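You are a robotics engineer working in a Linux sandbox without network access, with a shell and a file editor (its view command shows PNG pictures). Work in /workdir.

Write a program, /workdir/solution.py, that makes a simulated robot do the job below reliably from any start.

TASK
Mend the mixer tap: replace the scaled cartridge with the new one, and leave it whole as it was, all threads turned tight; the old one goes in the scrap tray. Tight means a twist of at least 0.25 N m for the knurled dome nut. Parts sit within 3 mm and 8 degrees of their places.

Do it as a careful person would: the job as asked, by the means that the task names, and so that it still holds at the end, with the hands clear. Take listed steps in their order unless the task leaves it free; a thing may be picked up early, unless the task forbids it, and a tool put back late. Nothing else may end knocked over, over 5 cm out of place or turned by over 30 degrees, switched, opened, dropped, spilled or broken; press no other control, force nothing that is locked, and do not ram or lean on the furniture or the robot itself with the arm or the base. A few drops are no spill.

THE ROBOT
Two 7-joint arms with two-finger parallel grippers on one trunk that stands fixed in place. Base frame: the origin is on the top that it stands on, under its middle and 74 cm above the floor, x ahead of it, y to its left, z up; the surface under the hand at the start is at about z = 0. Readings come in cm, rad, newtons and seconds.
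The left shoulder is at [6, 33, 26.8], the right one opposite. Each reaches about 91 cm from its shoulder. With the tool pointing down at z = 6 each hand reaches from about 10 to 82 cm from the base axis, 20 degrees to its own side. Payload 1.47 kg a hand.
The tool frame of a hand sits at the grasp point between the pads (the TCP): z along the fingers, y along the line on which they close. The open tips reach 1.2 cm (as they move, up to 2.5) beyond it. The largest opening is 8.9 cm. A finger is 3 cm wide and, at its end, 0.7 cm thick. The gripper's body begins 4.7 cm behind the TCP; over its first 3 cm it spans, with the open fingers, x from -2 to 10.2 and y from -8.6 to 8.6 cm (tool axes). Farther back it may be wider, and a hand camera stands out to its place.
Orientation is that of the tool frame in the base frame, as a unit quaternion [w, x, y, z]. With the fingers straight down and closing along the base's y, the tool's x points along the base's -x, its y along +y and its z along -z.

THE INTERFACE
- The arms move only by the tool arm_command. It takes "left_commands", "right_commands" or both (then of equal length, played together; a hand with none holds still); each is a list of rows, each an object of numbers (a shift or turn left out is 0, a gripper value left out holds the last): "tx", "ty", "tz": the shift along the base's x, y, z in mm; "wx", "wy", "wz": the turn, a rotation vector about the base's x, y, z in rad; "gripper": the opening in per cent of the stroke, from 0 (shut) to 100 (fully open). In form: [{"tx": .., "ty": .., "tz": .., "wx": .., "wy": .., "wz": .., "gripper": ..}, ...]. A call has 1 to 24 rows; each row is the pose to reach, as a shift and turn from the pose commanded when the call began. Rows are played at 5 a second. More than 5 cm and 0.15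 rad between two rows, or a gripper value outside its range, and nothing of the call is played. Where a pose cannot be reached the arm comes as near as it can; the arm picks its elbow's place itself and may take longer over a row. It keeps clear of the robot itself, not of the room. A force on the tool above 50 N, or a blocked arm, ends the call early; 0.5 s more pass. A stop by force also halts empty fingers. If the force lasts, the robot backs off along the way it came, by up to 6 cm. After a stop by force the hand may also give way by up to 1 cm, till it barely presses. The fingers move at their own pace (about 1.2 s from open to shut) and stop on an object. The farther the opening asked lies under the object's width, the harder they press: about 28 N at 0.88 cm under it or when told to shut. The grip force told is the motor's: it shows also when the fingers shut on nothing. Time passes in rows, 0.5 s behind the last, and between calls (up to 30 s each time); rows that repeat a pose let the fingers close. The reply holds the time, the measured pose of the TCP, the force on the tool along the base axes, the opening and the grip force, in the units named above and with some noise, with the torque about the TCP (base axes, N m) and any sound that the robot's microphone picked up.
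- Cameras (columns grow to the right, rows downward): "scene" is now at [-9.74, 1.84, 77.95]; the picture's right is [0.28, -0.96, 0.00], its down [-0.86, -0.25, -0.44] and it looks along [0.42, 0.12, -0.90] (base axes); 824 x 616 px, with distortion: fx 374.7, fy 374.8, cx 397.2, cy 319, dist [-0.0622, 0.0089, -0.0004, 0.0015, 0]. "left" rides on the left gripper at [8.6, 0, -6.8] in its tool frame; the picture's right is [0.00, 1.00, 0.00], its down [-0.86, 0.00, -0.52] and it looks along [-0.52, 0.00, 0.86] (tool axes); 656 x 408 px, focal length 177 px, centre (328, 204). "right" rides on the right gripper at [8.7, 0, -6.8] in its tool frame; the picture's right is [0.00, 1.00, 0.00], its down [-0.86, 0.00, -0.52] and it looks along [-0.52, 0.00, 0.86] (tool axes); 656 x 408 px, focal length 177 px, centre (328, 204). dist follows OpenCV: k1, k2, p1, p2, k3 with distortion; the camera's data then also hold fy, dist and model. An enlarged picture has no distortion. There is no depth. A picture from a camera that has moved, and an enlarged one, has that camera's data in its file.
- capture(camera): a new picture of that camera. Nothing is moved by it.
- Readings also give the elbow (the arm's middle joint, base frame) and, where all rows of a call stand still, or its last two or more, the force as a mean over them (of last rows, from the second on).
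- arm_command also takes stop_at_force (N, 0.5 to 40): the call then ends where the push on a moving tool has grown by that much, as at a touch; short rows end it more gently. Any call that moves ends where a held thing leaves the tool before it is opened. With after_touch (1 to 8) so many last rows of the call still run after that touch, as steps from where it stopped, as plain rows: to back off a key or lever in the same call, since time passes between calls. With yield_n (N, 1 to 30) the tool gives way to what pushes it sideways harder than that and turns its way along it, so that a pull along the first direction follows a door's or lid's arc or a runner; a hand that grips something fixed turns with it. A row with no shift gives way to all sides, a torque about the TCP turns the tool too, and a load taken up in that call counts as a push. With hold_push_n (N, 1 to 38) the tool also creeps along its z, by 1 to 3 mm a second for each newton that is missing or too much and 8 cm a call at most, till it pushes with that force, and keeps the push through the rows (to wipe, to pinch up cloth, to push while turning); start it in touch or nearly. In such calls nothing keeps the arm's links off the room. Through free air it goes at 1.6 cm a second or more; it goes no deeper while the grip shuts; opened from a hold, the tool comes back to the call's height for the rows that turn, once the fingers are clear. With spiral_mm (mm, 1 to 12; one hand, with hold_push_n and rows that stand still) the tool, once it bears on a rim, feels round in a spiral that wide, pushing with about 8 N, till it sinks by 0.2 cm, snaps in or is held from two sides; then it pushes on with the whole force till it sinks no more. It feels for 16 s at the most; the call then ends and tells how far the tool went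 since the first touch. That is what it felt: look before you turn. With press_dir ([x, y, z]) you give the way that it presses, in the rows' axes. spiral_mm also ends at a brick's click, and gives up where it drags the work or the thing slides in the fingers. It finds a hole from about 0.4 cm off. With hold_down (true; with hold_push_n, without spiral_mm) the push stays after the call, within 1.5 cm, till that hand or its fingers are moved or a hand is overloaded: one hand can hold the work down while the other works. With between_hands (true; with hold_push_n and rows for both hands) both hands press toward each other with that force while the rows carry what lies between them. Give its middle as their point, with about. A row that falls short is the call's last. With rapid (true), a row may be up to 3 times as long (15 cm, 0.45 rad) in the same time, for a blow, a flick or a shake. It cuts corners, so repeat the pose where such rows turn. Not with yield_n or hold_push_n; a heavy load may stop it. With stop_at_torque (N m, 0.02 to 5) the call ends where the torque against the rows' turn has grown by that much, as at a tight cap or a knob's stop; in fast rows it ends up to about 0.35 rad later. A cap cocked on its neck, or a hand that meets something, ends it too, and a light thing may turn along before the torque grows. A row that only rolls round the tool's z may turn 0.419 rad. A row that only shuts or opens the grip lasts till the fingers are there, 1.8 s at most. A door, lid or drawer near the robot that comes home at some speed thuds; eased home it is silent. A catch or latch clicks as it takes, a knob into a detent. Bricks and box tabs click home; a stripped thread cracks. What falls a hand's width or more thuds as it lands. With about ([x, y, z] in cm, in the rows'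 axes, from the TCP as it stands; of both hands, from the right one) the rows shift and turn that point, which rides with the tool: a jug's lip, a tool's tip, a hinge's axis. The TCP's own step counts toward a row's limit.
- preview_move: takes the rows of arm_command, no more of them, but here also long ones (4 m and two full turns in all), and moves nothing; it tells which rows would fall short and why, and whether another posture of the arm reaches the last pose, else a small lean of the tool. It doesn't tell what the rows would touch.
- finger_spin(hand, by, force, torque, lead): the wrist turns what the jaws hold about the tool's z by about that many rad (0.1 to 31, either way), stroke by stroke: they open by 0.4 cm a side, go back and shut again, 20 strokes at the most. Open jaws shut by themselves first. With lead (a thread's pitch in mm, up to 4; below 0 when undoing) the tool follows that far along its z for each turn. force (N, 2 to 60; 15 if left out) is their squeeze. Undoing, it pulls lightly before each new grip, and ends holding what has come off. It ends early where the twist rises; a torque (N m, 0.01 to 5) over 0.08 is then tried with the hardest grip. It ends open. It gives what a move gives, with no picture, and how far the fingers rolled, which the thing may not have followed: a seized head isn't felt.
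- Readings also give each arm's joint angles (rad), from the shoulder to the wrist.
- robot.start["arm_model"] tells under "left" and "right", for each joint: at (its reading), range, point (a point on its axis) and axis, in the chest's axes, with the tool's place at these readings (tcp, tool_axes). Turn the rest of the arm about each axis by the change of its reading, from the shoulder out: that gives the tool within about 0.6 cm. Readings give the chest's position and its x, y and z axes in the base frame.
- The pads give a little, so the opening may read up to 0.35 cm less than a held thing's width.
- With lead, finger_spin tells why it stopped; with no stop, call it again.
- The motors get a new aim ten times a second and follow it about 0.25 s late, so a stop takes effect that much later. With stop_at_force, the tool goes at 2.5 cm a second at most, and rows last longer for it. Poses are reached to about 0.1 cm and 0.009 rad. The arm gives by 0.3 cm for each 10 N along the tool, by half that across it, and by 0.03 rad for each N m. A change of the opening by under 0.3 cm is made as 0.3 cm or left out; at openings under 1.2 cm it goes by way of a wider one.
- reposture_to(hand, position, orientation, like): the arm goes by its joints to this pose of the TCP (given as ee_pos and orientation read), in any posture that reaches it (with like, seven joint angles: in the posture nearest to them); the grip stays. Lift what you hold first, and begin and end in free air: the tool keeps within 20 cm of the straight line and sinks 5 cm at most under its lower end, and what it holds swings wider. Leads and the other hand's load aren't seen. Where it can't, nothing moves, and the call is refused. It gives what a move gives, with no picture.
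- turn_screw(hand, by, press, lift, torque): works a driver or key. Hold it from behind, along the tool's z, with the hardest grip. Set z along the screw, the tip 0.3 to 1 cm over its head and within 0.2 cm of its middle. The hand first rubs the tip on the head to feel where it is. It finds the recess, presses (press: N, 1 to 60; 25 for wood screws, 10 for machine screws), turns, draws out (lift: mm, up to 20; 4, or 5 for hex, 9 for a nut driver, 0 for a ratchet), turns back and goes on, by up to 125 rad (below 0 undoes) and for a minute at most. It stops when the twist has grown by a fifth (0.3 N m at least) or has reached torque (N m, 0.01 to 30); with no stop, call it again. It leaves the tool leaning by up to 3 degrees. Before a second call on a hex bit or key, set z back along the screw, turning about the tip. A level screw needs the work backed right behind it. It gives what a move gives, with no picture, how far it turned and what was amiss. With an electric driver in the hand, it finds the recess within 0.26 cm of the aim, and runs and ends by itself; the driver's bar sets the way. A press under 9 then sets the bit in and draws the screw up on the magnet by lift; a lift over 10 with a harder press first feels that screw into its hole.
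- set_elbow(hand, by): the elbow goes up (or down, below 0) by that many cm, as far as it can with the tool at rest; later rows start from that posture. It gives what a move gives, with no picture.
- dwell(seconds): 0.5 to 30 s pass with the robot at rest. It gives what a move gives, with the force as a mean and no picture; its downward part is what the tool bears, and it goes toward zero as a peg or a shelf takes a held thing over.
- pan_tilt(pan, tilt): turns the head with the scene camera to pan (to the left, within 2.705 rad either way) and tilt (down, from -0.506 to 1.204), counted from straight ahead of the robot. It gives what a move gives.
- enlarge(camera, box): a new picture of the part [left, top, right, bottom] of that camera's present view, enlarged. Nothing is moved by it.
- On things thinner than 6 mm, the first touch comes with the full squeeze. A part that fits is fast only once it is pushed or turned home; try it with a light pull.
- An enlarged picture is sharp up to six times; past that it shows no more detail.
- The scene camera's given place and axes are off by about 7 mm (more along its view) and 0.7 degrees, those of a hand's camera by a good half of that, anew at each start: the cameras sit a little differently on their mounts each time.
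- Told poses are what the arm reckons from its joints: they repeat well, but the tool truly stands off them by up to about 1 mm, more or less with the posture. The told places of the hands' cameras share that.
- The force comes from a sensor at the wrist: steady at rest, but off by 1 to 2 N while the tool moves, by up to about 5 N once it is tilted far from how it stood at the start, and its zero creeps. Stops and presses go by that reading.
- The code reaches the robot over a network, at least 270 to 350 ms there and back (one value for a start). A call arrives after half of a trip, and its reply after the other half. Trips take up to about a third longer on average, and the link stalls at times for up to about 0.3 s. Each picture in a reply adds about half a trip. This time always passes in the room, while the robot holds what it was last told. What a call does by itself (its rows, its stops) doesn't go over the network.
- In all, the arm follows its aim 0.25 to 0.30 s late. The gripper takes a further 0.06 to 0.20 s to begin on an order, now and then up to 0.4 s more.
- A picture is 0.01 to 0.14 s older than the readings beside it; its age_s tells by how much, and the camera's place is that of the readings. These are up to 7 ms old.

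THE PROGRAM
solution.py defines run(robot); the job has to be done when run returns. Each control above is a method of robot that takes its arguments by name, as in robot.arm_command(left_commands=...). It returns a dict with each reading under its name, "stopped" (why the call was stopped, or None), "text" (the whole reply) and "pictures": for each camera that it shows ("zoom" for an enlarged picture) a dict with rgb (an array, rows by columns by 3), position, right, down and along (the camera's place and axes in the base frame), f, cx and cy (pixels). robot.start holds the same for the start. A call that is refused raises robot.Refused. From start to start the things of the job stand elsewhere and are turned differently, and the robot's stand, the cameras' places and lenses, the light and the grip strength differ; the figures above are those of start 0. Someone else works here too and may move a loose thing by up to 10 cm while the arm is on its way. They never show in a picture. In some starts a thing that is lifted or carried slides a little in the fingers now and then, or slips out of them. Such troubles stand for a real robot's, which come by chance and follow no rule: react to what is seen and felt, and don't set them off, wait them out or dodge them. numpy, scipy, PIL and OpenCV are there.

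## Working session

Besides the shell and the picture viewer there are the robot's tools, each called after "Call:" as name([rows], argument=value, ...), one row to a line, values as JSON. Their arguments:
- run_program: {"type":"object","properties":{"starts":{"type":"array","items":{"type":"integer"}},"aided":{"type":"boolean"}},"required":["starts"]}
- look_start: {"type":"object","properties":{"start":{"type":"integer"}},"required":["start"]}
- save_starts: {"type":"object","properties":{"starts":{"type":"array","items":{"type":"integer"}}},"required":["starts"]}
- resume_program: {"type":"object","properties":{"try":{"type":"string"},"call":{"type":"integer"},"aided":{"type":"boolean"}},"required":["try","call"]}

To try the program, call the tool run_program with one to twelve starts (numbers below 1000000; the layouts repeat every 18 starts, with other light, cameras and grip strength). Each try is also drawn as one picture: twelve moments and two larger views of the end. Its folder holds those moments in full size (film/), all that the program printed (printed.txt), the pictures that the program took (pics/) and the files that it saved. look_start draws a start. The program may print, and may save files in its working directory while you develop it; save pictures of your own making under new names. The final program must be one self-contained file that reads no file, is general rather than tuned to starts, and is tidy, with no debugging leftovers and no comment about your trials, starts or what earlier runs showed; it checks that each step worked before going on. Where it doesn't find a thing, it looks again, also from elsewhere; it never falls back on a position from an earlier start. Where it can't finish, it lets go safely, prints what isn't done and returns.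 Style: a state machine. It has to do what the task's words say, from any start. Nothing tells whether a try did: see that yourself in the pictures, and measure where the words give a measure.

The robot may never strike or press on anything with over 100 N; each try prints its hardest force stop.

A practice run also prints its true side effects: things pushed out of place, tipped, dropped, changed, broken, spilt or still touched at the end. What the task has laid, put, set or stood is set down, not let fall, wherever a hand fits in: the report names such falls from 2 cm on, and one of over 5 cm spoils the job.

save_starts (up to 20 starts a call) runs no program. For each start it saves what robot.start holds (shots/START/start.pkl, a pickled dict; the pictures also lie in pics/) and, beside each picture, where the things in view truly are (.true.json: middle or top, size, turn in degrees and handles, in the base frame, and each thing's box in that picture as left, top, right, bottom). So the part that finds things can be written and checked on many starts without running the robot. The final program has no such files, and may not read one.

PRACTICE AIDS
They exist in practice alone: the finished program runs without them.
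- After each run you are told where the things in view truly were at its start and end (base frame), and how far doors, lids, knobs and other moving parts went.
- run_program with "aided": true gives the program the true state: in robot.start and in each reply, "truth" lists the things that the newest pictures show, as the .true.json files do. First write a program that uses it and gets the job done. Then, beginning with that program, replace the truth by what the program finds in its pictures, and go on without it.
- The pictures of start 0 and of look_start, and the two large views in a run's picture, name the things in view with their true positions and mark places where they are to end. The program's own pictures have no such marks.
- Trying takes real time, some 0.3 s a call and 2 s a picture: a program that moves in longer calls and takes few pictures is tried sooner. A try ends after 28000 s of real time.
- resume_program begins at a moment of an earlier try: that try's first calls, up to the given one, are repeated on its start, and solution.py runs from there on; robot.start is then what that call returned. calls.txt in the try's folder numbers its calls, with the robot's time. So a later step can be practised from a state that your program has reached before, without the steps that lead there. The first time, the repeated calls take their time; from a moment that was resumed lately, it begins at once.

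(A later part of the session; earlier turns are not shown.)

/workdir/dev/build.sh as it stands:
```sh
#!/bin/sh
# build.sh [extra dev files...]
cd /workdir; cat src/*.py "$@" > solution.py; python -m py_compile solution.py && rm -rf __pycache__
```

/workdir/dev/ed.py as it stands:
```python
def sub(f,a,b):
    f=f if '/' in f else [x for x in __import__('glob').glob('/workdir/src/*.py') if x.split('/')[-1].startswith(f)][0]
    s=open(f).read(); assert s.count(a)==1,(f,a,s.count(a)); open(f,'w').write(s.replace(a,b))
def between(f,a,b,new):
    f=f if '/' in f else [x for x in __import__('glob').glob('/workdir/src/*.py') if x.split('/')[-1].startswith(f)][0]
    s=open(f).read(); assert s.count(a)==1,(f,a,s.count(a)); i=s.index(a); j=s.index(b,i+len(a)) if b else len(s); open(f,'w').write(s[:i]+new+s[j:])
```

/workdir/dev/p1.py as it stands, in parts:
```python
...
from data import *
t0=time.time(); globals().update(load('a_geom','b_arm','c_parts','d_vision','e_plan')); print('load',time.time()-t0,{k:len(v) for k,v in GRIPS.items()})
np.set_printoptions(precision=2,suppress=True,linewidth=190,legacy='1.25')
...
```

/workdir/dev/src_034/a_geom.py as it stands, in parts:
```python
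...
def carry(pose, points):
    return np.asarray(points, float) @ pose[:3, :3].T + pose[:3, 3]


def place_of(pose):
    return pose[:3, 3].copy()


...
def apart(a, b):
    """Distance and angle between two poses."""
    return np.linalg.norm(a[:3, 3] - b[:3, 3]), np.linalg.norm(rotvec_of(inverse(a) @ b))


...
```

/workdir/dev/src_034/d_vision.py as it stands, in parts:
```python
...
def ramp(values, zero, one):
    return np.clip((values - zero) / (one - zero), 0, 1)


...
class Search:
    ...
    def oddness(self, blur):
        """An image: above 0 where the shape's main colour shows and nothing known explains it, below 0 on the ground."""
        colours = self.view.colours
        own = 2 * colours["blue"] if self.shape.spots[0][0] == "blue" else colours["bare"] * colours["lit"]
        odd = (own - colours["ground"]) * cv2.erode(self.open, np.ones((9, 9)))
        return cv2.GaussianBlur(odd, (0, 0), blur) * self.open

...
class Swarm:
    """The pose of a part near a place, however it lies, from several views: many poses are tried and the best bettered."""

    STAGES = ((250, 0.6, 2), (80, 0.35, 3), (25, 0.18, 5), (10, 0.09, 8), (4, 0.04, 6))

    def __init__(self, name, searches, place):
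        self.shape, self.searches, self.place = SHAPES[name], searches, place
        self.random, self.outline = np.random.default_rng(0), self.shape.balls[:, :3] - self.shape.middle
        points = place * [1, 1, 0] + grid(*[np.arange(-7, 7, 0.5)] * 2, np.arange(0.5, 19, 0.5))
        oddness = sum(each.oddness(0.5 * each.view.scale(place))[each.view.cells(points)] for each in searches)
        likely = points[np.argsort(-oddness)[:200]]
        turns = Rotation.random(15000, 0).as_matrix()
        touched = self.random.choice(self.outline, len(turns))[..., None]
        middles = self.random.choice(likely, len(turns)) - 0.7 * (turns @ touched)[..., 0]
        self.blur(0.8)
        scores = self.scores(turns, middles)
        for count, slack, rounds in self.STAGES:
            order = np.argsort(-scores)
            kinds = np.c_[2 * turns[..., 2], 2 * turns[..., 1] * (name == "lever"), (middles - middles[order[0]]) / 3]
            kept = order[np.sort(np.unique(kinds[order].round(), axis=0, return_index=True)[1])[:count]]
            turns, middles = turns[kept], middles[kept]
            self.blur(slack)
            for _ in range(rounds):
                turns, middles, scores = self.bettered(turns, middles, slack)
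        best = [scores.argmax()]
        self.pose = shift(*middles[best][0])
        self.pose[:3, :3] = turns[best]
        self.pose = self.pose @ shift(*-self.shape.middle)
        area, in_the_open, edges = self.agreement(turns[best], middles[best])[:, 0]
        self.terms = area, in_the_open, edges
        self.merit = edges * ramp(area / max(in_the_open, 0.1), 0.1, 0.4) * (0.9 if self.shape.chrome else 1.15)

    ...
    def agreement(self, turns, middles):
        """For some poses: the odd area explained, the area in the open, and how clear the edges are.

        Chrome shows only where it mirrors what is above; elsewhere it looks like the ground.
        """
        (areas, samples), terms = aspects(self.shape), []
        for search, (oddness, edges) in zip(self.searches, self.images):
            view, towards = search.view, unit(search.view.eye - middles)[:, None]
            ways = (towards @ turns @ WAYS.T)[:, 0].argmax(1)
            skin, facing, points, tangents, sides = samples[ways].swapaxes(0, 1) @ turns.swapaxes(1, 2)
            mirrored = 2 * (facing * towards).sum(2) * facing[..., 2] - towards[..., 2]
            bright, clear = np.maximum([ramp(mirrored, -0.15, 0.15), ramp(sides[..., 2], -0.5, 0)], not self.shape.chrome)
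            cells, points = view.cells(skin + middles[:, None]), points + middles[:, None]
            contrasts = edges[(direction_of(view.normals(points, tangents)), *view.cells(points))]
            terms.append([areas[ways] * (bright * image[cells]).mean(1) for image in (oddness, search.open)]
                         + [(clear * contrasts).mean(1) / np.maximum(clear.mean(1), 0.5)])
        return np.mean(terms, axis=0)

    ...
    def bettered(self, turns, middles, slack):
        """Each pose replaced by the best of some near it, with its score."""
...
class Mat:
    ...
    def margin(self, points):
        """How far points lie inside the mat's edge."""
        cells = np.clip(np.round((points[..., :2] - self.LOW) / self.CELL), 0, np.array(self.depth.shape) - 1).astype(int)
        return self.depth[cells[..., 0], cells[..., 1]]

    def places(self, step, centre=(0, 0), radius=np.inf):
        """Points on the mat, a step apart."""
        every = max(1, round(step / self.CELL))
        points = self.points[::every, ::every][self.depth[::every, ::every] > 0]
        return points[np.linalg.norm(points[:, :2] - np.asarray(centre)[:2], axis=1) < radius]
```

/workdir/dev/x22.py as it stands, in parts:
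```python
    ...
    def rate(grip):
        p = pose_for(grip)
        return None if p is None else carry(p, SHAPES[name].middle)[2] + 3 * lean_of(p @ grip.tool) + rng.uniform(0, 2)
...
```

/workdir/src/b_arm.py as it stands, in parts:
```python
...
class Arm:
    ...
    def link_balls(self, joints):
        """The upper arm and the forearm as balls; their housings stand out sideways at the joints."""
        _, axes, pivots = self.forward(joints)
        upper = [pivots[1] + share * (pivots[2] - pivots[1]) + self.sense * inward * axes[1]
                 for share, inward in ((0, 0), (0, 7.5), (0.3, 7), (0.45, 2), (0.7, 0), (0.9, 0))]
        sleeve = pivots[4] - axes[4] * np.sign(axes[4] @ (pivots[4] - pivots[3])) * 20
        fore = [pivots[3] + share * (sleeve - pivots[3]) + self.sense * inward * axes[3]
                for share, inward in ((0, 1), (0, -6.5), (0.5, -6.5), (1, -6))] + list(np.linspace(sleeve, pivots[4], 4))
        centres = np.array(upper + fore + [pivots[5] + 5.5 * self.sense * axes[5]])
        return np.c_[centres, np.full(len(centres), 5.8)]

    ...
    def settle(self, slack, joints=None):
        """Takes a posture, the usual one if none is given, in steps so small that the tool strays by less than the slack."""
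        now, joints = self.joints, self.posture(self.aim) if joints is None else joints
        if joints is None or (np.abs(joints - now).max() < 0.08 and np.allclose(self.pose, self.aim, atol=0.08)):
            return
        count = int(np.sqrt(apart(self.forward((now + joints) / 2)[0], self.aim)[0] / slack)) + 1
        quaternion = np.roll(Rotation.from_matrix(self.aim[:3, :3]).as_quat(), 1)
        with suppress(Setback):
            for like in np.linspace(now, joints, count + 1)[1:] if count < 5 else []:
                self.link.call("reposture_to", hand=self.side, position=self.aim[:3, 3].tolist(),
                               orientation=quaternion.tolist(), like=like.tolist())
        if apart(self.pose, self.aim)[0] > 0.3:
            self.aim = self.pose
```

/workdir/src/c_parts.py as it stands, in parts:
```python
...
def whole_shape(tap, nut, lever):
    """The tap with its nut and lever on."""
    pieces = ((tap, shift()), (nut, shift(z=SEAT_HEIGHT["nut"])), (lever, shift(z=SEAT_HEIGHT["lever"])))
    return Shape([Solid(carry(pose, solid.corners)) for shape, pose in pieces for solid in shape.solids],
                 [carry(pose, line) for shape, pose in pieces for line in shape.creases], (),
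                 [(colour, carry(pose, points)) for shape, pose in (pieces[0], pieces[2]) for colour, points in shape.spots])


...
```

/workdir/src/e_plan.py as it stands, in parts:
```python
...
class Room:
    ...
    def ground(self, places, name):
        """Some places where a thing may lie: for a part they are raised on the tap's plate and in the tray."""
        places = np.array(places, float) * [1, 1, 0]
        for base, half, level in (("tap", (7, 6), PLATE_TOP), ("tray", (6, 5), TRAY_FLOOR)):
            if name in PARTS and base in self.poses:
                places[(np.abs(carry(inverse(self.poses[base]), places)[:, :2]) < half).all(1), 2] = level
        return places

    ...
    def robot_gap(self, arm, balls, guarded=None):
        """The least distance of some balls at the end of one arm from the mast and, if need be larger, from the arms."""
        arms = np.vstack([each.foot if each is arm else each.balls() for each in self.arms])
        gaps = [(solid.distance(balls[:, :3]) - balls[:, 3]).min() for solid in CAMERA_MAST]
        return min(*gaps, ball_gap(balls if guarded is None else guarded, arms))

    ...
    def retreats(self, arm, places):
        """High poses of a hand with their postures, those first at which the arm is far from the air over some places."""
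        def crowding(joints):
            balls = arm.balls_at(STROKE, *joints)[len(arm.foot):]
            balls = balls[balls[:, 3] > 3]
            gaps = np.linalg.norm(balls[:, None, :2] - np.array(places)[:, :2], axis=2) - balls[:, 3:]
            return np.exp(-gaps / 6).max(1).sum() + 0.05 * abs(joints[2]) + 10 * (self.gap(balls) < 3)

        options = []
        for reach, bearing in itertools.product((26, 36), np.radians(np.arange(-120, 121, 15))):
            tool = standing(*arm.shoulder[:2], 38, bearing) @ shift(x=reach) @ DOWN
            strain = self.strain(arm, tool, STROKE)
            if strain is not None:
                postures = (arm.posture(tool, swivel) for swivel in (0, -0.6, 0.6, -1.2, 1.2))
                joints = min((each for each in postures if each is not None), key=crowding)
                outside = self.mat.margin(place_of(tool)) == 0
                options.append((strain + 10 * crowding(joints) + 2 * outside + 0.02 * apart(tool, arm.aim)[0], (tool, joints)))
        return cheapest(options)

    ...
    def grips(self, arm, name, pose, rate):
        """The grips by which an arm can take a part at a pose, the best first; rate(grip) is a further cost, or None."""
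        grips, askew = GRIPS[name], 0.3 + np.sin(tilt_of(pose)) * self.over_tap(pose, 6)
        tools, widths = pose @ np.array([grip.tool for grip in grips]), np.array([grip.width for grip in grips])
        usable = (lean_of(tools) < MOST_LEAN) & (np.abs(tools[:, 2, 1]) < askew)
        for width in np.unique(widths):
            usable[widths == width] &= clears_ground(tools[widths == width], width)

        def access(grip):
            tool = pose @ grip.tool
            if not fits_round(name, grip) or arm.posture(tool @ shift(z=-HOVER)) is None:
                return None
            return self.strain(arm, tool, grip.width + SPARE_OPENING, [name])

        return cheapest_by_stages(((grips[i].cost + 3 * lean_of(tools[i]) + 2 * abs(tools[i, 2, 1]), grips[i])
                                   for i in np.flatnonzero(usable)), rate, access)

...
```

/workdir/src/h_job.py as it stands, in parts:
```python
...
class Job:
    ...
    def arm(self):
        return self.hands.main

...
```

```bash
cd /workdir/dev; python - <<'E'
from ed import *
sub('b_arm','''                for share, inward in ((0, 1), (0, -6.5), (0.5, -6.5), (1, -6))] + list(np.linspace(sleeve, pivots[4], 4))
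        centres = np.array(upper + fore + [pivots[5] + 5.5 * self.sense * axes[5]])
''','''                for share, inward in ((0, 1), (0, -6.5), (0.5, -6.5), (1, -6))]
        centres = np.array([*upper, *fore, *np.linspace(sleeve, pivots[4], 4), pivots[5] + 5.5 * self.sense * axes[5]])
''')
sub('b_arm','"""Takes a posture, the usual one if none is given, in steps so small that the tool strays by less than the slack."""','"""Takes a posture, or else the usual one, in steps so small that the tool strays by less than the slack."""')
sub('c_parts','''                 [carry(pose, line) for shape, pose in pieces for line in shape.creases], (),
                 [(colour, carry(pose, points)) for shape, pose in (pieces[0], pieces[2]) for colour, points in shape.spots])
''','''                 [carry(pose, line) for shape, pose in pieces for line in shape.creases], (),
                 [(colour, carry(pose, points)) for shape, pose in pieces[::2] for colour, points in shape.spots])
''')
sub('d_vision','"""An image: above 0 where the shape\'s main colour shows and nothing known explains it, below 0 on the ground."""','"""An image: above 0 where the shape\'s main colour shows unexplained, below 0 on the ground."""')
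sub('d_vision','"""The pose of a part near a place, however it lies, from several views: many poses are tried and the best bettered."""','"""The pose of a part near a place, however it lies: many are tried in several views, and the best bettered."""')
sub('d_vision','''            bright, clear = np.maximum([ramp(mirrored, -0.15, 0.15), ramp(sides[..., 2], -0.5, 0)], not self.shape.chrome)
''','''            bright = np.maximum(ramp(mirrored, -0.15, 0.15), not self.shape.chrome)
            clear = np.maximum(ramp(sides[..., 2], -0.5, 0), not self.shape.chrome)
''')
sub('d_vision','''        cells = np.clip(np.round((points[..., :2] - self.LOW) / self.CELL), 0, np.array(self.depth.shape) - 1).astype(int)
''','''        cells = np.round((points[..., :2] - self.LOW) / self.CELL).astype(int).clip(0, np.array(self.depth.shape) - 1)
''')
sub('d_vision','''        self.terms = area, in_the_open, edges
''','')
sub('e_plan','"""The least distance of some balls at the end of one arm from the mast and, if need be larger, from the arms."""','"""The least distance of some balls at the end of one arm from the mast, and of larger ones from the arms."""')
sub('e_plan','"""High poses of a hand with their postures, those first at which the arm is far from the air over some places."""','"""High poses of a hand with their postures, first those that keep the arm far from over some places."""')
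sub('e_plan','''                outside = self.mat.margin(place_of(tool)) == 0
                options.append((strain + 10 * crowding(joints) + 2 * outside + 0.02 * apart(tool, arm.aim)[0], (tool, joints)))
''','''                outside, far = self.mat.margin(place_of(tool)) == 0, apart(tool, arm.aim)[0]
                options.append((strain + 10 * crowding(joints) + 2 * outside + 0.02 * far, (tool, joints)))
''')
sub('e_plan','"""The grips by which an arm can take a part at a pose, the best first; rate(grip) is a further cost, or None."""','"""The grips by which an arm can take a part at a pose, the best first; rate(grip) adds a cost, or None."""')
E
awk 'length>120 {print FILENAME": "FNR": "length}' ../src/*.py; grep -n "terms" hooks.py x2*.py; cat hooks.py; python -m pyflakes --version 2>&1 | head -1
```

```text
hooks.py:53:    say(f"  swarm {name} n{len(searches)} merit {s.merit:.2f} {np.array(s.terms)}", off(name, s.pose))


# ---- dev hooks
import pickle, traceback, time
np.set_printoptions(precision=2, suppress=True, linewidth=190, legacy='1.25')
LOG, TRUTH, NOW, CAP = [], {}, [0.0], [1500]
TN = {'lever': 'tap lever', 'nut': 'knurled dome nut', 'old': 'scaled cartridge', 'new': 'new cartridge', 'tray': 'scrap tray', 'leaflet': 'leaflet'}
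def say(*a): print(f"[{len(LOG)} t{NOW[0]:.0f}]", *a)
def packed(r):
    return {**r, 'pictures': {k: {**p, 'rgb': cv2.imencode('.png', p['rgb'])[1]} for k, p in r['pictures'].items()}}
def note(r):
    NOW[0] = r.get('t', NOW[0])
    if r['pictures']:
        TRUTH.clear(); TRUTH.update({t['name']: t for t in r.get('truth', [])})
def off(name, P):
    t = TRUTH.get(TN.get(name))
    if P is None: return ''
    txt = f"at {place_of(P)} yaw {np.degrees(yaw_of(P)):.0f} tilt {np.degrees(tilt_of(P)):.0f}"
    if t is None: return txt
    c = carry(P, SHAPES[name].corners); mid = (c.min(0) + c.max(0)) / 2 if t.get('tilt', 0) > 3 else carry(P, SHAPES[name].middle)
    d = np.r_[mid[:2] - t['centre'][:2], c[:, 2].min() - t['foot_top_z'][0]]
    dy = np.degrees(wrapped(yaw_of(P) - np.radians(t['yaw']), PERIOD.get(name, np.pi)))
    return txt + f" | err {d} {dy:.0f}deg truetilt {t.get('tilt')}" + (' BAD' if np.abs(d).max() > 0.3 and name != 'leaflet' else '')
def wrap(cls, name, after=None, before=None):
    old = getattr(cls, name)
    def new(s, *a, **k):
        if before: before(s, *a, **k)
        r = old(s, *a, **k)
        if after: after(r, s, *a, **k)
        return r
    setattr(cls, name, new)
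def after_call(r, s, name, **a):
    LOG.append((name, a, packed(r))); note(r)
    if NOW[0] > CAP[0]: raise RuntimeError('dev time cap')
    heard = [l for l in r['text'].splitlines() if l.startswith('heard')]
    side = a.get('hand') or ('left' if 'left_commands' in a else 'right')
    if name == 'preview_move' and 'fall short' in r['text']: say('   preview:', r['text'].splitlines()[0][:170])
    elif r.get('stopped') or heard:
        say('   ', name, side, 'stopped:', r.get('stopped'), heard, 'p', r.get(side + '_ee_pos'), 'F', r.get(side + '_ft_force'), 'w', r.get(side + '_grip_width'))
wrap(Link, 'call', after_call)
SEEN = []
def record(kind):
    def f(s, *a):
        SEEN.append((kind, len(LOG), [x.side if isinstance(x, Arm) else x for x in a], dict(s.room.poses), {x.side: (x.held, x.hold and tuple(x.hold)) for x in s.room.arms}, dict(s.corrections), list(s.link.pictures)))
    return f
for _n in ('examine', 'measure_load', 'seek'): wrap(Eyes, _n, before=record(_n))
wrap(Eyes, 'examine', lambda r, s, n, c, g: say(f"  examine {n} {c} merit {r.merit:.2f}", off(n, r.pose)))
wrap(Eyes, 'seek', lambda r, s, n, g: say(f"  seek {n} merit {r.merit:.2f}"))
wrap(Eyes, 'measure_load', lambda r, s, a: say(f"  load {a.held} seen {r}", off(a.held, a.load_pose)))
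wrap(Hands, 'look_round', lambda r, s, n, p, sc: say(f"  look_round {n} near {p} merit {r.merit:.2f}", off(n, r.pose)))
SWARMS = []
def keep_swarm(r, s, name, searches, place):
    say(f"  swarm {name} n{len(searches)} merit {s.merit:.2f} {np.array(s.terms)}", off(name, s.pose))
    SWARMS.append((len(LOG), name, place, TRUTH.get(TN[name]), s.pose, s.merit, [({k: cv2.imencode('.png', v)[1] if k == 'rgb' else v for k, v in vars(x.view).items() if k not in ('colours', 'gradients')}, cv2.imencode('.png', np.uint8(255 * x.open))[1]) for x in searches]))
wrap(Swarm, '__init__', keep_swarm)
wrap(Hands, 'shove', lambda r, s, a, n: say(f" {a.side} shoved {n}: {r}"))
wrap(Hands, 'park', before=lambda s, a, **k: say(f"  park {a.held} stance", (lambda p: p is not None and round(np.degrees(tilt_of(p))))(stance(a.held, a.hold))))
wrap(Eyes, 'shows_mat', lambda r, s, *a: r or say("  NO MAT"))
wrap(Eyes, 'calibrate', lambda r, s, side, sh, shots: say(f"  calibrated {side} {len(shots)} tap {place_of(r)} {np.degrees(yaw_of(r)):.1f}", TRUTH.get(TN['nut'], {}).get('centre'), TRUTH.get(TN['lever'], {}).get('yaw'), place_of(s.corrections[side]), np.degrees(rotvec_of(s.corrections[side]))))
wrap(Hands, 'close_on', lambda r, s, a, n, g: say(f" {a.side} took {n} lean {np.degrees(lean_of(a.pose)):.0f} roll {a.roll(a.pose):.1f} w {a.opening} square {g.square}"))
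wrap(Hands, 'lower', lambda r, s, a, p, f: say(f"  lowered {a.held} to {place_of(p)} left {r:.2f}"))
wrap(Hands, 'press', lambda r, s, a, e: say(f"  pressed to {place_of(a.pose)}"))
wrap(Strokes, 'roll', lambda r, s, g, step, **k: s.arm.held and say(f"   stroke done {s.done:.2f} of {s.first:.1f}..{s.last:.1f} turned {s.turned:.2f} M {s.arm.reading('moment')} F {s.arm.force} j {s.arm.reading('joint angles')[2::2]}"))
for _n in [*STEPS, 'take_stock', 'withdraw']: wrap(Job, _n, before=lambda s, _n=_n: say('==', _n, f'cpu {time.process_time():.0f}'))
def run(robot):
    LOG.append(('start', {}, packed(robot.start))); note(robot.start)
    try: main(robot)
    except Exception as e: open('trace.txt', 'w').write(traceback.format_exc()); print('CRASH', repr(e)[:150], traceback.extract_tb(e.__traceback__)[-1][1:3])
    finally:
        say('END', f'cpu {time.process_time():.0f}'); pickle.dump(LOG, open('log.pkl', 'wb')); pickle.dump(SEEN, open('seen.pkl', 'wb')); pickle.dump(SWARMS, open('swarms.pkl', 'wb')); print('.' + ' ' * 1500 + '.')
def main(robot): Job(robot).run()
python3.13: No module named pyflakes
```

```bash
cd /workdir; sed -i 's/ {np.array(s.terms)}//' dev/hooks.py; dev/build.sh dev/hooks.py; cd dev; (nohup sh -c 'python fuzz.py topple 0 72 > f1.txt 2>&1; python fuzz.py moved 0 54 > f2.txt 2>&1; python fuzz.py upright 0 36 > f3.txt 2>&1' >/dev/null 2>&1 &)
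```

```text
(no output)
```

Call:
run_program(starts=[300,301,302,303,304,305,306,307,308,309,310,311], aided=true)

```text
start 300: the program ran to its end; ended at 664 s after 338 calls; force stops 0; side effects: none; picture: runs/035_start300/film.png
truly, at the start (base frame, cm): new cartridge middle [27.8, -19.1, 3.3], turned 55.0 degrees; knurled dome nut middle [23.0, -5.0, 10.9], turned 0.0 degrees; tap lever middle [23.0, -8.5, 14.1], turned 0.0 degrees; scrap top [20.8, -38.7, 0.4], turned -105.0 degrees; leaflet middle [49.8, 0.8, 13.3], turned -92.0 degrees; scrap tray middle [20.8, -38.7, 1.5], turned -105.0 degrees
truly, at the end (base frame, cm): new cartridge middle [23.0, -5.0, 11.0], turned 180.0 degrees; knurled dome nut middle [23.0, -5.0, 10.9], turned -31.0 degrees; tap lever middle [23.0, -8.5, 14.1], turned 1.0 degrees; scaled cartridge middle [20.6, -38.7, 3.7], turned -111.0 degrees; scrap top [20.8, -38.7, 0.4], turned -105.0 degrees; scrap tray middle [20.8, -38.7, 1.5], turned -105.0 degrees; leaflet middle [49.8, 0.8, 13.3], turned -92.0 degrees
t [22.95 -5.04 12.55] yaw 0 tilt 0 | err [-0.05  0.05  0.05] -1deg truetilt 0
[306 t606] == latch_lever cpu 47
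[312 t618]     arm_command right stopped: stopped in row 10 (right hand): the force on the tool changed by as much as was asked; the commanded pose now lies on the row's line, as far along as the tool got [] p [22.95, -5.01, 17.61] F [0.2, 0.0, 0.8] w 0.0
[328 t643]     arm_command right stopped: None ['heard: snap'] p [22.92, -5.02, 17.49] F [-3.4, -2.5, 31.7] w 0.0
[329 t645]   pressed to [22.88 -5.04 17.52]
[332 t648]   examine lever right merit 0.86 at [22.9  -5.03 12.41] yaw 1 tilt 0 | err [-0.06  0.06  0.01] -0deg truetilt 0
[332 t648] == inspect cpu 47
[337 t658]   examine old right merit 0.80 at [ 20.57 -38.74   0.42] yaw -112 tilt 0 | err [-0.03 -0.05  0.02] -1deg truetilt 0
[338 t658]   examine tray right merit 0.97 at [ 20.83 -38.65   0.03] yaw 75 tilt 0 | err [0.04 0.05 0.01] 0deg truetilt 0
[338 t658] == withdraw cpu 49
The tap is mended.
[339 t664] END cpu 49
.                                                                                                                                                                                                                                                                                                                                                                                                                                                                                                                                                                                                                                                                                                                                                                                                                                                                                                                                                                                                                                                                                                                                                                                                                                                                                                                                                                                                                                                                                                                                                            .

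start 301: the program ran to its end; ended at 629 s after 343 calls; force stops 0; side effects: none; picture: runs/035_start301/film.png
truly, at the start (base frame, cm): new cartridge middle [20.2, -29.8, 3.3], turned -167.0 degrees; knurled dome nut middle [19.8, -8.5, 10.9], turned 45.0 degrees; tap lever middle [22.2, -10.9, 14.1], turned 45.0 degrees; scrap top [36.3, -39.7, 0.4], turned -79.0 degrees; leaflet middle [36.8, 6.1, 13.3], turned -25.0 degrees; scrap tray middle [36.3, -39.7, 1.5], turned -79.0 degrees
truly, at the end (base frame, cm): new cartridge middle [19.8, -8.4, 11.0], turned -134.0 degrees; knurled dome nut middle [19.8, -8.5, 10.9], turned 56.0 degrees; tap lever middle [22.3, -10.9, 14.1], turned 46.0 degrees; scaled cartridge middle [36.2, -39.8, 3.7], turned -103.0 degrees; scrap top [36.3, -39.7, 0.4], turned -79.0 degrees; scrap tray middle [36.3, -39.7, 1.5], turned -79.0 degrees; leaflet middle [36.8, 6.1, 13.3], turned -25.0 degrees
9.79 -8.44 12.52] yaw 45 tilt 0 | err [-0.09  0.06  0.02] 0deg truetilt 0
[315 t580] == latch_lever cpu 26
[321 t592]     arm_command right stopped: stopped in row 10 (right hand): the force on the tool changed by as much as was asked; the commanded pose now lies on the row's line, as far along as the tool got [] p [19.79, -8.43, 17.59] F [-0.1, -0.6, 1.0] w 0.0
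[333 t609]     arm_command right stopped: None ['heard: snap'] p [19.78, -8.43, 17.47] F [-1.9, -4.5, 24.6] w 0.0
[334 t611]   pressed to [19.78 -8.43 17.49]
[337 t614]   examine lever right merit 0.84 at [19.76 -8.46 12.36] yaw 46 tilt 0 | err [-0.1   0.07 -0.04] -0deg truetilt 0
[337 t614] == inspect cpu 27
[342 t623]   examine old right merit 0.85 at [ 36.24 -39.76   0.41] yaw -104 tilt 0 | err [0.03 0.04 0.01] -1deg truetilt 0
[343 t623]   examine tray right merit 0.81 at [ 36.35 -39.53   0.02] yaw 101 tilt 0 | err [ 0.06  0.16 -0.01] 0deg truetilt 0
[343 t623] == withdraw cpu 28
The tap is mended.
[344 t629] END cpu 28
.                                                                                                                                                                                                                                                                                                                                                                                                                                                                                                                                                                                                                                                                                                                                                                                                                                                                                                                                                                                                                                                                                                                                                                                                                                                                                                                                                                                                                                                                                                                                                            .

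start 302: the program ran to its end; ended at 679 s after 350 calls; force stops 0; side effects: none; picture: runs/035_start302/film.png
truly, at the start (base frame, cm): new cartridge middle [18.5, -40.4, 3.3], turned 101.0 degrees; knurled dome nut middle [26.9, -15.5, 10.9], turned 45.0 degrees; tap lever middle [29.3, -18.0, 14.1], turned 45.0 degrees; scrap top [44.7, -34.5, 0.4], turned -51.0 degrees; leaflet middle [49.5, -8.0, 13.3], turned -38.0 degrees; scrap tray middle [44.7, -34.5, 1.5], turned -51.0 degrees
truly, at the end (base frame, cm): new cartridge middle [26.9, -15.5, 11.0], turned 45.0 degrees; knurled dome nut middle [26.9, -15.5, 10.9], turned -4.0 degrees; tap lever middle [29.4, -17.9, 14.1], turned 47.0 degrees; scaled cartridge middle [44.6, -33.8, 3.7], turned 89.0 degrees; scrap top [44.7, -34.5, 0.4], turned -51.0 degrees; scrap tray middle [44.7, -34.5, 1.5], turned -51.0 degrees; leaflet middle [49.5, -8.0, 13.3], turned -38.0 degrees
2.63] yaw 46 tilt 2 | err [-0.09  0.06  0.36] 1deg truetilt 3 BAD
[321 t627] == latch_lever cpu 34
[327 t639]     arm_command right stopped: stopped in row 10 (right hand): the force on the tool changed by as much as was asked; the commanded pose now lies on the row's line, as far along as the tool got [] p [26.84, -15.39, 17.55] F [-0.2, -0.3, 1.0] w 0.0
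[339 t658]     arm_command right stopped: None ['heard: snap'] p [26.75, -15.47, 17.41] F [-2.2, -2.2, 23.8] w 0.0
[340 t660]   pressed to [ 26.68 -15.55  17.43]
[343 t663]   examine lever right merit 0.89 at [ 26.75 -15.54  12.3 ] yaw 47 tilt 0 | err [-0.15  0.05 -0.1 ] 0deg truetilt 0
[343 t663] == inspect cpu 35
[349 t673]   examine old right merit 0.78 at [ 44.58 -33.7    0.4 ] yaw 91 tilt 0 | err [-0.03  0.09 -0.  ] 2deg truetilt 0
[350 t673]   examine tray right merit 0.95 at [ 44.73 -34.46  -0.02] yaw 129 tilt 0 | err [ 0.03  0.04 -0.03] -0deg truetilt 0
[350 t673] == withdraw cpu 36
The tap is mended.
[351 t679] END cpu 36
.                                                                                                                                                                                                                                                                                                                                                                                                                                                                                                                                                                                                                                                                                                                                                                                                                                                                                                                                                                                                                                                                                                                                                                                                                                                                                                                                                                                                                                                                                                                                                            .

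start 303: the program ran to its end; ended at 614 s after 329 calls; force stops 0; side effects: none; picture: runs/035_start303/film.png
truly, at the start (base frame, cm): new cartridge middle [13.2, 18.5, 3.3], turned -140.0 degrees; knurled dome nut middle [26.9, 22.6, 10.9], turned -45.0 degrees; tap lever middle [24.4, 20.2, 14.1], turned -45.0 degrees; scrap top [14.4, -8.0, 0.4], turned -151.0 degrees; leaflet middle [48.8, 11.6, 13.3], turned -126.0 degrees; scrap tray middle [14.4, -8.0, 1.5], turned -151.0 degrees
truly, at the end (base frame, cm): new cartridge middle [26.9, 22.7, 11.0], turned -45.0 degrees; knurled dome nut middle [26.9, 22.6, 10.9], turned -66.0 degrees; tap lever middle [24.4, 20.2, 14.1], turned -46.0 degrees; scaled cartridge middle [14.4, -8.1, 3.7], turned -108.0 degrees; scrap top [14.4, -8.0, 0.4], turned -151.0 degrees; scrap tray middle [14.4, -8.0, 1.5], turned -151.0 degrees; leaflet middle [48.8, 11.6, 13.3], turned -126.0 degrees
 0.78 at [26.98 22.68 12.63] yaw -45 tilt 2 | err [0.12 0.05 0.18] -0deg truetilt 1
[293 t554] == latch_lever cpu 30
[299 t566]     arm_command right stopped: stopped in row 10 (right hand): the force on the tool changed by as much as was asked; the commanded pose now lies on the row's line, as far along as the tool got [] p [26.9, 22.68, 17.54] F [0.0, -0.3, 1.2] w 0.0
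[320 t597]     arm_command right stopped: None ['heard: snap'] p [26.86, 22.6, 17.41] F [-1.4, -2.4, 28.7] w 0.0
[321 t599]   pressed to [26.85 22.57 17.44]
[324 t602]   examine lever right merit 0.79 at [26.96 22.63 12.38] yaw -46 tilt 0 | err [ 0.12  0.04 -0.02] 0deg truetilt 0
[324 t602] == inspect cpu 30
[328 t608]   examine old right merit 0.80 at [14.52 -8.06  0.43] yaw -109 tilt 0 | err [0.11 0.04 0.02] -1deg truetilt 0
[329 t608]   examine tray right merit 0.91 at [14.48 -8.12 -0.01] yaw 29 tilt 0 | err [ 0.07 -0.12 -0.06] 0deg truetilt 0
[329 t608] == withdraw cpu 32
The tap is mended.
[330 t614] END cpu 32
.                                                                                                                                                                                                                                                                                                                                                                                                                                                                                                                                                                                                                                                                                                                                                                                                                                                                                                                                                                                                                                                                                                                                                                                                                                                                                                                                                                                                                                                                                                                                                            .

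start 304: the program ran to its end; ended at 1139 s after 1191 calls; force stops 0; side effects: none; picture: runs/035_start304/film.png
truly, at the start (base frame, cm): new cartridge middle [3.1, 14.3, 3.3], turned 132.0 degrees; knurled dome nut middle [26.9, 15.6, 10.9], turned -45.0 degrees; tap lever middle [24.4, 13.1, 14.1], turned -45.0 degrees; scrap top [12.5, -4.6, 0.4], turned -130.0 degrees; leaflet middle [52.8, 0.1, 13.3], turned -150.0 degrees
truly, at the end (base frame, cm): new cartridge middle [26.9, 15.6, 11.0], turned 135.0 degrees; knurled dome nut middle [11.9, 13.0, 2.7], turned 83.0 degrees; tap lever middle [43.9, 13.3, 1.7], turned -43.0 degrees; scaled cartridge middle [12.5, -4.0, 3.7], turned -102.0 degrees; scrap top [12.5, -4.6, 0.4], turned -130.0 degrees; scrap tray middle [12.5, -4.6, 1.5], turned -130.0 degrees
, 13, 14, 15, 16, 17, 18, 19, 20, 21, 22, 23, 24 (row 4: the arm would meet the other arm; short by 2.5 cm an
[1181 t1101]    preview: right hand would fall short: row 6, 7, 8, 9, 10, 11, 12, 13, 14, 15, 16, 17, 18, 19, 20, 21, 22, 23, 24 (row 6: the arm would meet the other arm; short by 5.2 cm and 0.0 
[1182 t1101]    preview: right hand would fall short: row 3, 4, 5, 6, 9, 10, 11, 12, 13, 14, 15, 16, 17, 18, 19, 20, 21, 22, 23, 24 (row 3: the arm would meet the other arm; short by 0.8 cm and 0
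[1183 t1101]    preview: right hand would fall short: row 4, 5, 6, 7, 8, 9, 10, 11, 12, 13, 14, 15, 16, 17, 18, 19, 20, 21, 22, 23, 24 (row 4: the arm would meet the other arm; short by 5.2 cm an
[1183 t1101]  left shoved nut: False
Setback in setting the dome nut on: the dome nut lies where no hand can get at it.
[1190 t1131] == withdraw cpu 336
Not done: setting the dome nut on; tightening the dome nut; setting the lever on; pressing the lever home; the last look
[1191 t1138] END cpu 336
.                                                                                                                                                                                                                                                                                                                                                                                                                                                                                                                                                                                                                                                                                                                                                                                                                                                                                                                                                                                                                                                                                                                                                                                                                                                                                                                                                                                                                                                                                                                                                            .

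start 305: the program ran to its end; ended at 574 s after 322 calls; force stops 0; side effects: none; picture: runs/035_start305/film.png
truly, at the start (base frame, cm): new cartridge middle [22.4, -5.2, 3.3], turned -21.0 degrees; knurled dome nut middle [18.0, 10.0, 10.9], turned 0.0 degrees; tap lever middle [18.0, 6.5, 14.1], turned 0.0 degrees; scrap top [23.5, -18.8, 0.4], turned -57.0 degrees; leaflet middle [49.2, 2.0, 13.3], turned -94.0 degrees; scrap tray middle [23.5, -18.8, 1.5], turned -57.0 degrees
truly, at the end (base frame, cm): new cartridge middle [18.0, 9.9, 11.0], turned 0.0 degrees; knurled dome nut middle [18.0, 10.0, 10.9], turned -2.0 degrees; tap lever middle [18.0, 6.5, 14.1], turned 0.0 degrees; scaled cartridge middle [23.8, -19.2, 3.7], turned 19.0 degrees; scrap top [23.5, -18.8, 0.4], turned -57.0 degrees; scrap tray middle [23.5, -18.8, 1.5], turned -57.0 degrees; leaflet middle [49.2, 2.0, 13.3], turned -94.0 degrees
erit 0.92 at [17.95  9.95 12.53] yaw 0 tilt 0 | err [-0.04  0.05  0.03] 0deg truetilt 0
[294 t527] == latch_lever cpu 28
[300 t539]     arm_command left stopped: stopped in row 9 (left hand): the force on the tool changed by as much as was asked; the commanded pose now lies on the row's line, as far along as the tool got [] p [17.96, 9.94, 17.6] F [0.1, -0.2, 0.1] w 0.0
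[313 t557]     arm_command left stopped: None ['heard: snap'] p [18.0, 9.98, 17.46] F [-2.2, 4.6, 25.7] w 0.0
[314 t559]   pressed to [18.01 10.   17.48]
[317 t562]   examine lever left merit 0.79 at [17.94  9.96 12.36] yaw 0 tilt 0 | err [-0.05  0.06 -0.04] 0deg truetilt 0
[317 t562] == inspect cpu 28
[321 t568]   examine old left merit 0.70 at [ 23.76 -19.27   0.4 ] yaw 21 tilt 0 | err [-0.04 -0.07  0.  ] 2deg truetilt 0
[322 t568]   examine tray left merit 0.85 at [ 23.56 -18.89  -0.04] yaw 123 tilt 0 | err [ 0.05 -0.09 -0.08] -0deg truetilt 0
[322 t568] == withdraw cpu 29
The tap is mended.
[323 t574] END cpu 29
.                                                                                                                                                                                                                                                                                                                                                                                                                                                                                                                                                                                                                                                                                                                                                                                                                                                                                                                                                                                                                                                                                                                                                                                                                                                                                                                                                                                                                                                                                                                                                            .

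start 306: the program ran to its end; ended at 844 s after 479 calls; force stops 0; side effects: none; picture: runs/035_start306/film.png
truly, at the start (base frame, cm): new cartridge middle [13.0, 10.1, 3.3], turned 11.0 degrees; knurled dome nut middle [18.0, 25.0, 10.9], turned 0.0 degrees; tap lever middle [18.0, 21.5, 14.1], turned 0.0 degrees; scrap top [18.9, -10.4, 0.4], turned -65.0 degrees; leaflet middle [39.6, 37.4, 13.3], turned -75.0 degrees
truly, at the end (base frame, cm): new cartridge middle [18.1, 25.0, 11.0], turned 0.0 degrees; knurled dome nut middle [18.0, 25.0, 10.9], turned 49.0 degrees; tap lever middle [18.0, 21.5, 14.1], turned 0.0 degrees; scaled cartridge middle [19.3, -10.1, 3.7], turned 60.0 degrees; scrap top [18.9, -10.4, 0.4], turned -65.0 degrees; scrap tray middle [18.9, -10.4, 1.5], turned -65.0 degrees; leaflet middle [39.6, 37.4, 13.3], turned -75.0 degrees
 at [18.02 25.   12.52] yaw 1 tilt 2 | err [0.04 0.08 0.17] 0deg truetilt 2
[447 t789] == latch_lever cpu 35
[453 t801]     arm_command right stopped: stopped in row 10 (right hand): the force on the tool changed by as much as was asked; the commanded pose now lies on the row's line, as far along as the tool got [] p [18.1, 25.05, 17.63] F [-0.3, -0.6, 0.7] w 0.0
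[469 t825]     arm_command right stopped: None ['heard: snap'] p [18.08, 24.97, 17.49] F [-0.8, -4.5, 23.7] w 0.0
[470 t826]   pressed to [18.08 24.92 17.53]
[473 t830]   examine lever right merit 0.66 at [18.09 25.04 12.39] yaw -1 tilt 1 | err [ 0.02  0.11 -0.04] -1deg truetilt 0
[473 t830] == inspect cpu 36
[478 t838]   examine old right merit 0.83 at [ 19.38 -10.04   0.42] yaw 59 tilt 0 | err [0.06 0.07 0.  ] -1deg truetilt 0
[479 t838]   examine tray right merit 0.94 at [ 19.09 -10.39  -0.02] yaw 115 tilt 0 | err [ 0.18  0.01 -0.05] -0deg truetilt 0
[479 t838] == withdraw cpu 37
The tap is mended.
[480 t843] END cpu 37
.                                                                                                                                                                                                                                                                                                                                                                                                                                                                                                                                                                                                                                                                                                                                                                                                                                                                                                                                                                                                                                                                                                                                                                                                                                                                                                                                                                                                                                                                                                                                                            .

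start 307: the program ran to its end; ended at 595 s after 327 calls; force stops 0; side effects: none; picture: runs/035_start307/film.png
truly, at the start (base frame, cm): new cartridge middle [21.1, 26.3, 3.3], turned -143.0 degrees; knurled dome nut middle [33.9, 22.6, 10.9], turned -45.0 degrees; tap lever middle [31.5, 20.2, 14.1], turned -45.0 degrees; scrap top [20.8, 10.5, 0.4], turned -53.0 degrees; leaflet middle [52.7, 6.1, 13.3], turned -130.0 degrees; scrap tray middle [20.8, 10.5, 1.5], turned -53.0 degrees
truly, at the end (base frame, cm): new cartridge middle [34.0, 22.6, 11.0], turned -45.0 degrees; knurled dome nut middle [33.9, 22.6, 10.9], turned -75.0 degrees; tap lever middle [31.5, 20.2, 14.1], turned -45.0 degrees; scaled cartridge middle [20.9, 10.8, 3.7], turned -56.0 degrees; scrap top [20.8, 10.5, 0.4], turned -53.0 degrees; scrap tray middle [20.8, 10.5, 1.5], turned -53.0 degrees; leaflet middle [52.7, 6.1, 13.3], turned -130.0 degrees
 merit 0.85 at [34.   22.67 12.62] yaw -45 tilt 2 | err [0.08 0.12 0.17] 0deg truetilt 1
[300 t549] == latch_lever cpu 29
[306 t561]     arm_command left stopped: stopped in row 10 (left hand): the force on the tool changed by as much as was asked; the commanded pose now lies on the row's line, as far along as the tool got [] p [33.9, 22.64, 17.55] F [0.1, 0.3, 0.9] w 0.0
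[317 t577]     arm_command left stopped: None ['heard: snap'] p [33.89, 22.68, 17.46] F [-3.9, 2.9, 21.4] w 0.0
[318 t579]   pressed to [33.9  22.68 17.47]
[321 t582]   examine lever left merit 0.87 at [33.93 22.65 12.38] yaw -45 tilt 0 | err [ 0.03  0.02 -0.02] 0deg truetilt 0
[321 t582] == inspect cpu 29
[326 t589]   examine old left merit 0.85 at [20.88 10.76  0.41] yaw -55 tilt 0 | err [-0.03 -0.05  0.  ] 1deg truetilt 0
[327 t589]   examine tray left merit 0.96 at [20.78 10.35  0.01] yaw 127 tilt 0 | err [-0.02 -0.15 -0.  ] 0deg truetilt 0
[327 t589] == withdraw cpu 30
The tap is mended.
[328 t594] END cpu 30
.                                                                                                                                                                                                                                                                                                                                                                                                                                                                                                                                                                                                                                                                                                                                                                                                                                                                                                                                                                                                                                                                                                                                                                                                                                                                                                                                                                                                                                                                                                                                                            .

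start 308: the program ran to its end; ended at 626 s after 340 calls; force stops 0; side effects: none; picture: runs/035_start308/film.png
truly, at the start (base frame, cm): new cartridge middle [11.0, 1.2, 3.3], turned 122.0 degrees; knurled dome nut middle [18.0, 15.0, 10.9], turned 0.0 degrees; tap lever middle [18.0, 11.5, 14.1], turned 0.0 degrees; scrap top [18.8, -15.9, 0.4], turned -118.0 degrees; leaflet middle [49.8, 3.4, 13.3], turned -103.0 degrees; scrap tray middle [18.8, -15.9, 1.5], turned -118.0 degrees
truly, at the end (base frame, cm): new cartridge middle [18.0, 15.1, 11.0], turned 180.0 degrees; knurled dome nut middle [18.0, 15.0, 10.9], turned 180.0 degrees; tap lever middle [18.0, 11.6, 14.1], turned -1.0 degrees; scaled cartridge middle [19.7, -14.5, 3.7], turned -37.0 degrees; scrap top [18.8, -15.9, 0.4], turned -118.0 degrees; scrap tray middle [18.8, -15.9, 1.5], turned -118.0 degrees; leaflet middle [49.8, 3.4, 13.3], turned -103.0 degrees
6 at [18.06 15.13 12.62] yaw -0 tilt 2 | err [0.08 0.18 0.24] -0deg truetilt 2
[308 t571] == latch_lever cpu 34
[313 t582]     arm_command right stopped: stopped in row 10 (right hand): the force on the tool changed by as much as was asked; the commanded pose now lies on the row's line, as far along as the tool got [] p [18.08, 15.03, 17.57] F [-0.1, -0.5, 1.2] w 0.0
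[330 t607]     arm_command right stopped: None ['heard: snap'] p [18.06, 14.96, 17.46] F [-0.3, -4.2, 28.2] w 0.0
[331 t609]   pressed to [18.06 14.95 17.48]
[334 t612]   examine lever right merit 0.81 at [18.09 15.03 12.44] yaw -1 tilt 0 | err [0.06 0.03 0.04] 0deg truetilt 0
[334 t612] == inspect cpu 34
[339 t620]   examine old right merit 0.80 at [ 19.72 -14.36   0.42] yaw -38 tilt 0 | err [0.03 0.13 0.01] -1deg truetilt 0
[340 t620]   examine tray right merit 0.95 at [ 18.94 -15.95   0.04] yaw 62 tilt 0 | err [ 0.14 -0.05  0.02] -0deg truetilt 0
[340 t620] == withdraw cpu 36
The tap is mended.
[341 t626] END cpu 36
.                                                                                                                                                                                                                                                                                                                                                                                                                                                                                                                                                                                                                                                                                                                                                                                                                                                                                                                                                                                                                                                                                                                                                                                                                                                                                                                                                                                                                                                                                                                                                            .

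start 309: the program ran to its end; ended at 613 s after 331 calls; force stops 0; side effects: none; picture: runs/035_start309/film.png
truly, at the start (base frame, cm): new cartridge middle [15.7, 23.6, 3.3], turned -70.0 degrees; knurled dome nut middle [23.0, 15.0, 10.9], turned 0.0 degrees; tap lever middle [23.0, 11.5, 14.1], turned 0.0 degrees; scrap top [29.2, -13.9, 0.4], turned -87.0 degrees; leaflet middle [53.1, 4.7, 13.3], turned -69.0 degrees; scrap tray middle [29.2, -13.9, 1.5], turned -87.0 degrees
truly, at the end (base frame, cm): new cartridge middle [23.1, 15.0, 11.0], turned 0.0 degrees; knurled dome nut middle [23.0, 15.0, 10.9], turned -13.0 degrees; tap lever middle [23.0, 11.5, 14.1], turned 0.0 degrees; scaled cartridge middle [29.3, -13.9, 3.7], turned -51.0 degrees; scrap top [29.2, -13.9, 0.4], turned -87.0 degrees; scrap tray middle [29.2, -13.9, 1.5], turned -87.0 degrees; leaflet middle [53.1, 4.7, 13.3], turned -69.0 degrees
0.76 at [23.04 15.04 12.61] yaw 0 tilt 1 | err [0.05 0.12 0.08] 0deg truetilt 0
[299 t558] == latch_lever cpu 26
[305 t570]     arm_command right stopped: stopped in row 9 (right hand): the force on the tool changed by as much as was asked; the commanded pose now lies on the row's line, as far along as the tool got [] p [23.03, 15.05, 17.65] F [-0.7, 0.1, 1.2] w 0.0
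[321 t594]     arm_command right stopped: None ['heard: snap'] p [23.02, 15.03, 17.51] F [-1.8, -3.6, 26.0] w 0.0
[322 t595]   pressed to [23.01 15.   17.53]
[325 t599]   examine lever right merit 0.84 at [23.01 14.99 12.37] yaw 0 tilt 0 | err [ 0.03  0.09 -0.03] 0deg truetilt 0
[325 t599] == inspect cpu 26
[330 t607]   examine old right merit 0.74 at [ 29.35 -13.87   0.41] yaw -52 tilt 0 | err [0.06 0.01 0.  ] -1deg truetilt 0
[331 t607]   examine tray right merit 0.96 at [ 29.34 -13.98  -0.01] yaw 93 tilt 0 | err [ 0.14 -0.08 -0.01] 0deg truetilt 0
[331 t607] == withdraw cpu 28
The tap is mended.
[332 t613] END cpu 28
.                                                                                                                                                                                                                                                                                                                                                                                                                                                                                                                                                                                                                                                                                                                                                                                                                                                                                                                                                                                                                                                                                                                                                                                                                                                                                                                                                                                                                                                                                                                                                            .

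start 310: the program ran to its end; ended at 659 s after 362 calls; force stops 0; side effects: none; picture: runs/035_start310/film.png
truly, at the start (base frame, cm): new cartridge middle [18.6, 25.5, 3.3], turned -87.0 degrees; knurled dome nut middle [33.9, 22.6, 10.9], turned -45.0 degrees; tap lever middle [31.5, 20.2, 14.1], turned -45.0 degrees; scrap top [17.7, -7.7, 0.4], turned -137.0 degrees; leaflet middle [50.4, 11.0, 13.3], turned -129.0 degrees
truly, at the end (base frame, cm): new cartridge middle [34.0, 22.6, 11.0], turned -45.0 degrees; knurled dome nut middle [33.9, 22.6, 10.9], turned -55.0 degrees; tap lever middle [31.5, 20.1, 14.1], turned -44.0 degrees; scaled cartridge middle [17.7, -7.8, 3.7], turned 106.0 degrees; scrap top [17.7, -7.7, 0.4], turned -137.0 degrees; scrap tray middle [17.7, -7.7, 1.5], turned -137.0 degrees; leaflet middle [50.4, 11.0, 13.3], turned -129.0 degrees
rit 0.87 at [33.96 22.59 12.6 ] yaw -44 tilt 2 | err [ 0.11 -0.01  0.15] 0deg truetilt 1
[335 t612] == latch_lever cpu 39
[341 t624]     arm_command left stopped: stopped in row 10 (left hand): the force on the tool changed by as much as was asked; the commanded pose now lies on the row's line, as far along as the tool got [] p [33.95, 22.58, 17.62] F [0.0, 1.0, 1.7] w 0.0
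[352 t640]     arm_command left stopped: None ['heard: snap'] p [33.96, 22.62, 17.49] F [-4.0, 2.7, 22.0] w 0.0
[353 t642]   pressed to [33.95 22.63 17.5 ]
[356 t645]   examine lever left merit 0.90 at [33.91 22.6  12.34] yaw -44 tilt 0 | err [ 0.05  0.04 -0.06] 0deg truetilt 0
[356 t645] == inspect cpu 40
[361 t653]   examine old left merit 0.81 at [17.76 -7.86  0.41] yaw 106 tilt 0 | err [ 0.05 -0.05  0.01] 0deg truetilt 0
[362 t653]   examine tray left merit 0.73 at [17.78 -7.78 -0.  ] yaw 43 tilt 0 | err [ 0.09 -0.08 -0.01] 0deg truetilt 0
[362 t653] == withdraw cpu 41
The tap is mended.
[363 t659] END cpu 41
.                                                                                                                                                                                                                                                                                                                                                                                                                                                                                                                                                                                                                                                                                                                                                                                                                                                                                                                                                                                                                                                                                                                                                                                                                                                                                                                                                                                                                                                                                                                                                            .

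start 311: the program ran to its end; ended at 591 s after 307 calls; force stops 0; side effects: none; picture: runs/035_start311/film.png
truly, at the start (base frame, cm): new cartridge middle [29.5, -32.1, 3.3], turned -7.0 degrees; knurled dome nut middle [23.0, -15.0, 10.9], turned 0.0 degrees; tap lever middle [23.0, -18.5, 14.1], turned 0.0 degrees; scrap top [17.2, -47.9, 0.4], turned -92.0 degrees; leaflet middle [50.8, -11.6, 13.3], turned -102.0 degrees; scrap tray middle [17.2, -47.9, 1.5], turned -92.0 degrees
truly, at the end (base frame, cm): new cartridge middle [23.1, -15.0, 11.0], turned 0.0 degrees; knurled dome nut middle [23.0, -15.0, 10.9], turned -63.0 degrees; tap lever middle [23.0, -18.4, 14.1], turned 0.0 degrees; scaled cartridge middle [17.5, -47.2, 3.7], turned -141.0 degrees; scrap top [17.2, -47.9, 0.4], turned -92.0 degrees; scrap tray middle [17.2, -47.9, 1.5], turned -92.0 degrees
4.94  12.64] yaw -0 tilt 0 | err [0.01 0.16 0.34] -0deg truetilt 2 BAD
[281 t542] == latch_lever cpu 32
[287 t555]     arm_command right stopped: stopped in row 9 (right hand): the force on the tool changed by as much as was asked; the commanded pose now lies on the row's line, as far along as the tool got [] p [23.03, -14.93, 17.63] F [-0.6, 0.7, 0.7] w 0.0
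[296 t569]     arm_command right stopped: None ['heard: snap'] p [23.01, -14.95, 17.52] F [-2.6, -3.8, 17.0] w 0.0
[297 t570]   pressed to [ 23.01 -14.96  17.52]
[300 t574]   examine lever right merit 0.77 at [ 22.99 -14.95  12.42] yaw 0 tilt 0 | err [0.02 0.05 0.02] 0deg truetilt 0
[300 t574] == inspect cpu 32
[306 t584]   examine old right merit 0.82 at [ 17.57 -47.31   0.42] yaw -141 tilt 0 | err [ 0.05 -0.12  0.01] -0deg truetilt 0
[307 t584]   examine tray right merit 0.96 at [ 17.34 -48.06  -0.01] yaw 88 tilt 0 | err [ 0.14 -0.16 -0.02] 0deg truetilt 0
[307 t584] == withdraw cpu 34
The tap is mended.
[308 t590] END cpu 34
.                                                                                                                                                                                                                                                                                                                                                                                                                                                                                                                                                                                                                                                                                                                                                                                                                                                                                                                                                                                                                                                                                                                                                                                                                                                                                                                                                                                                                                                                                                                                                            .
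```

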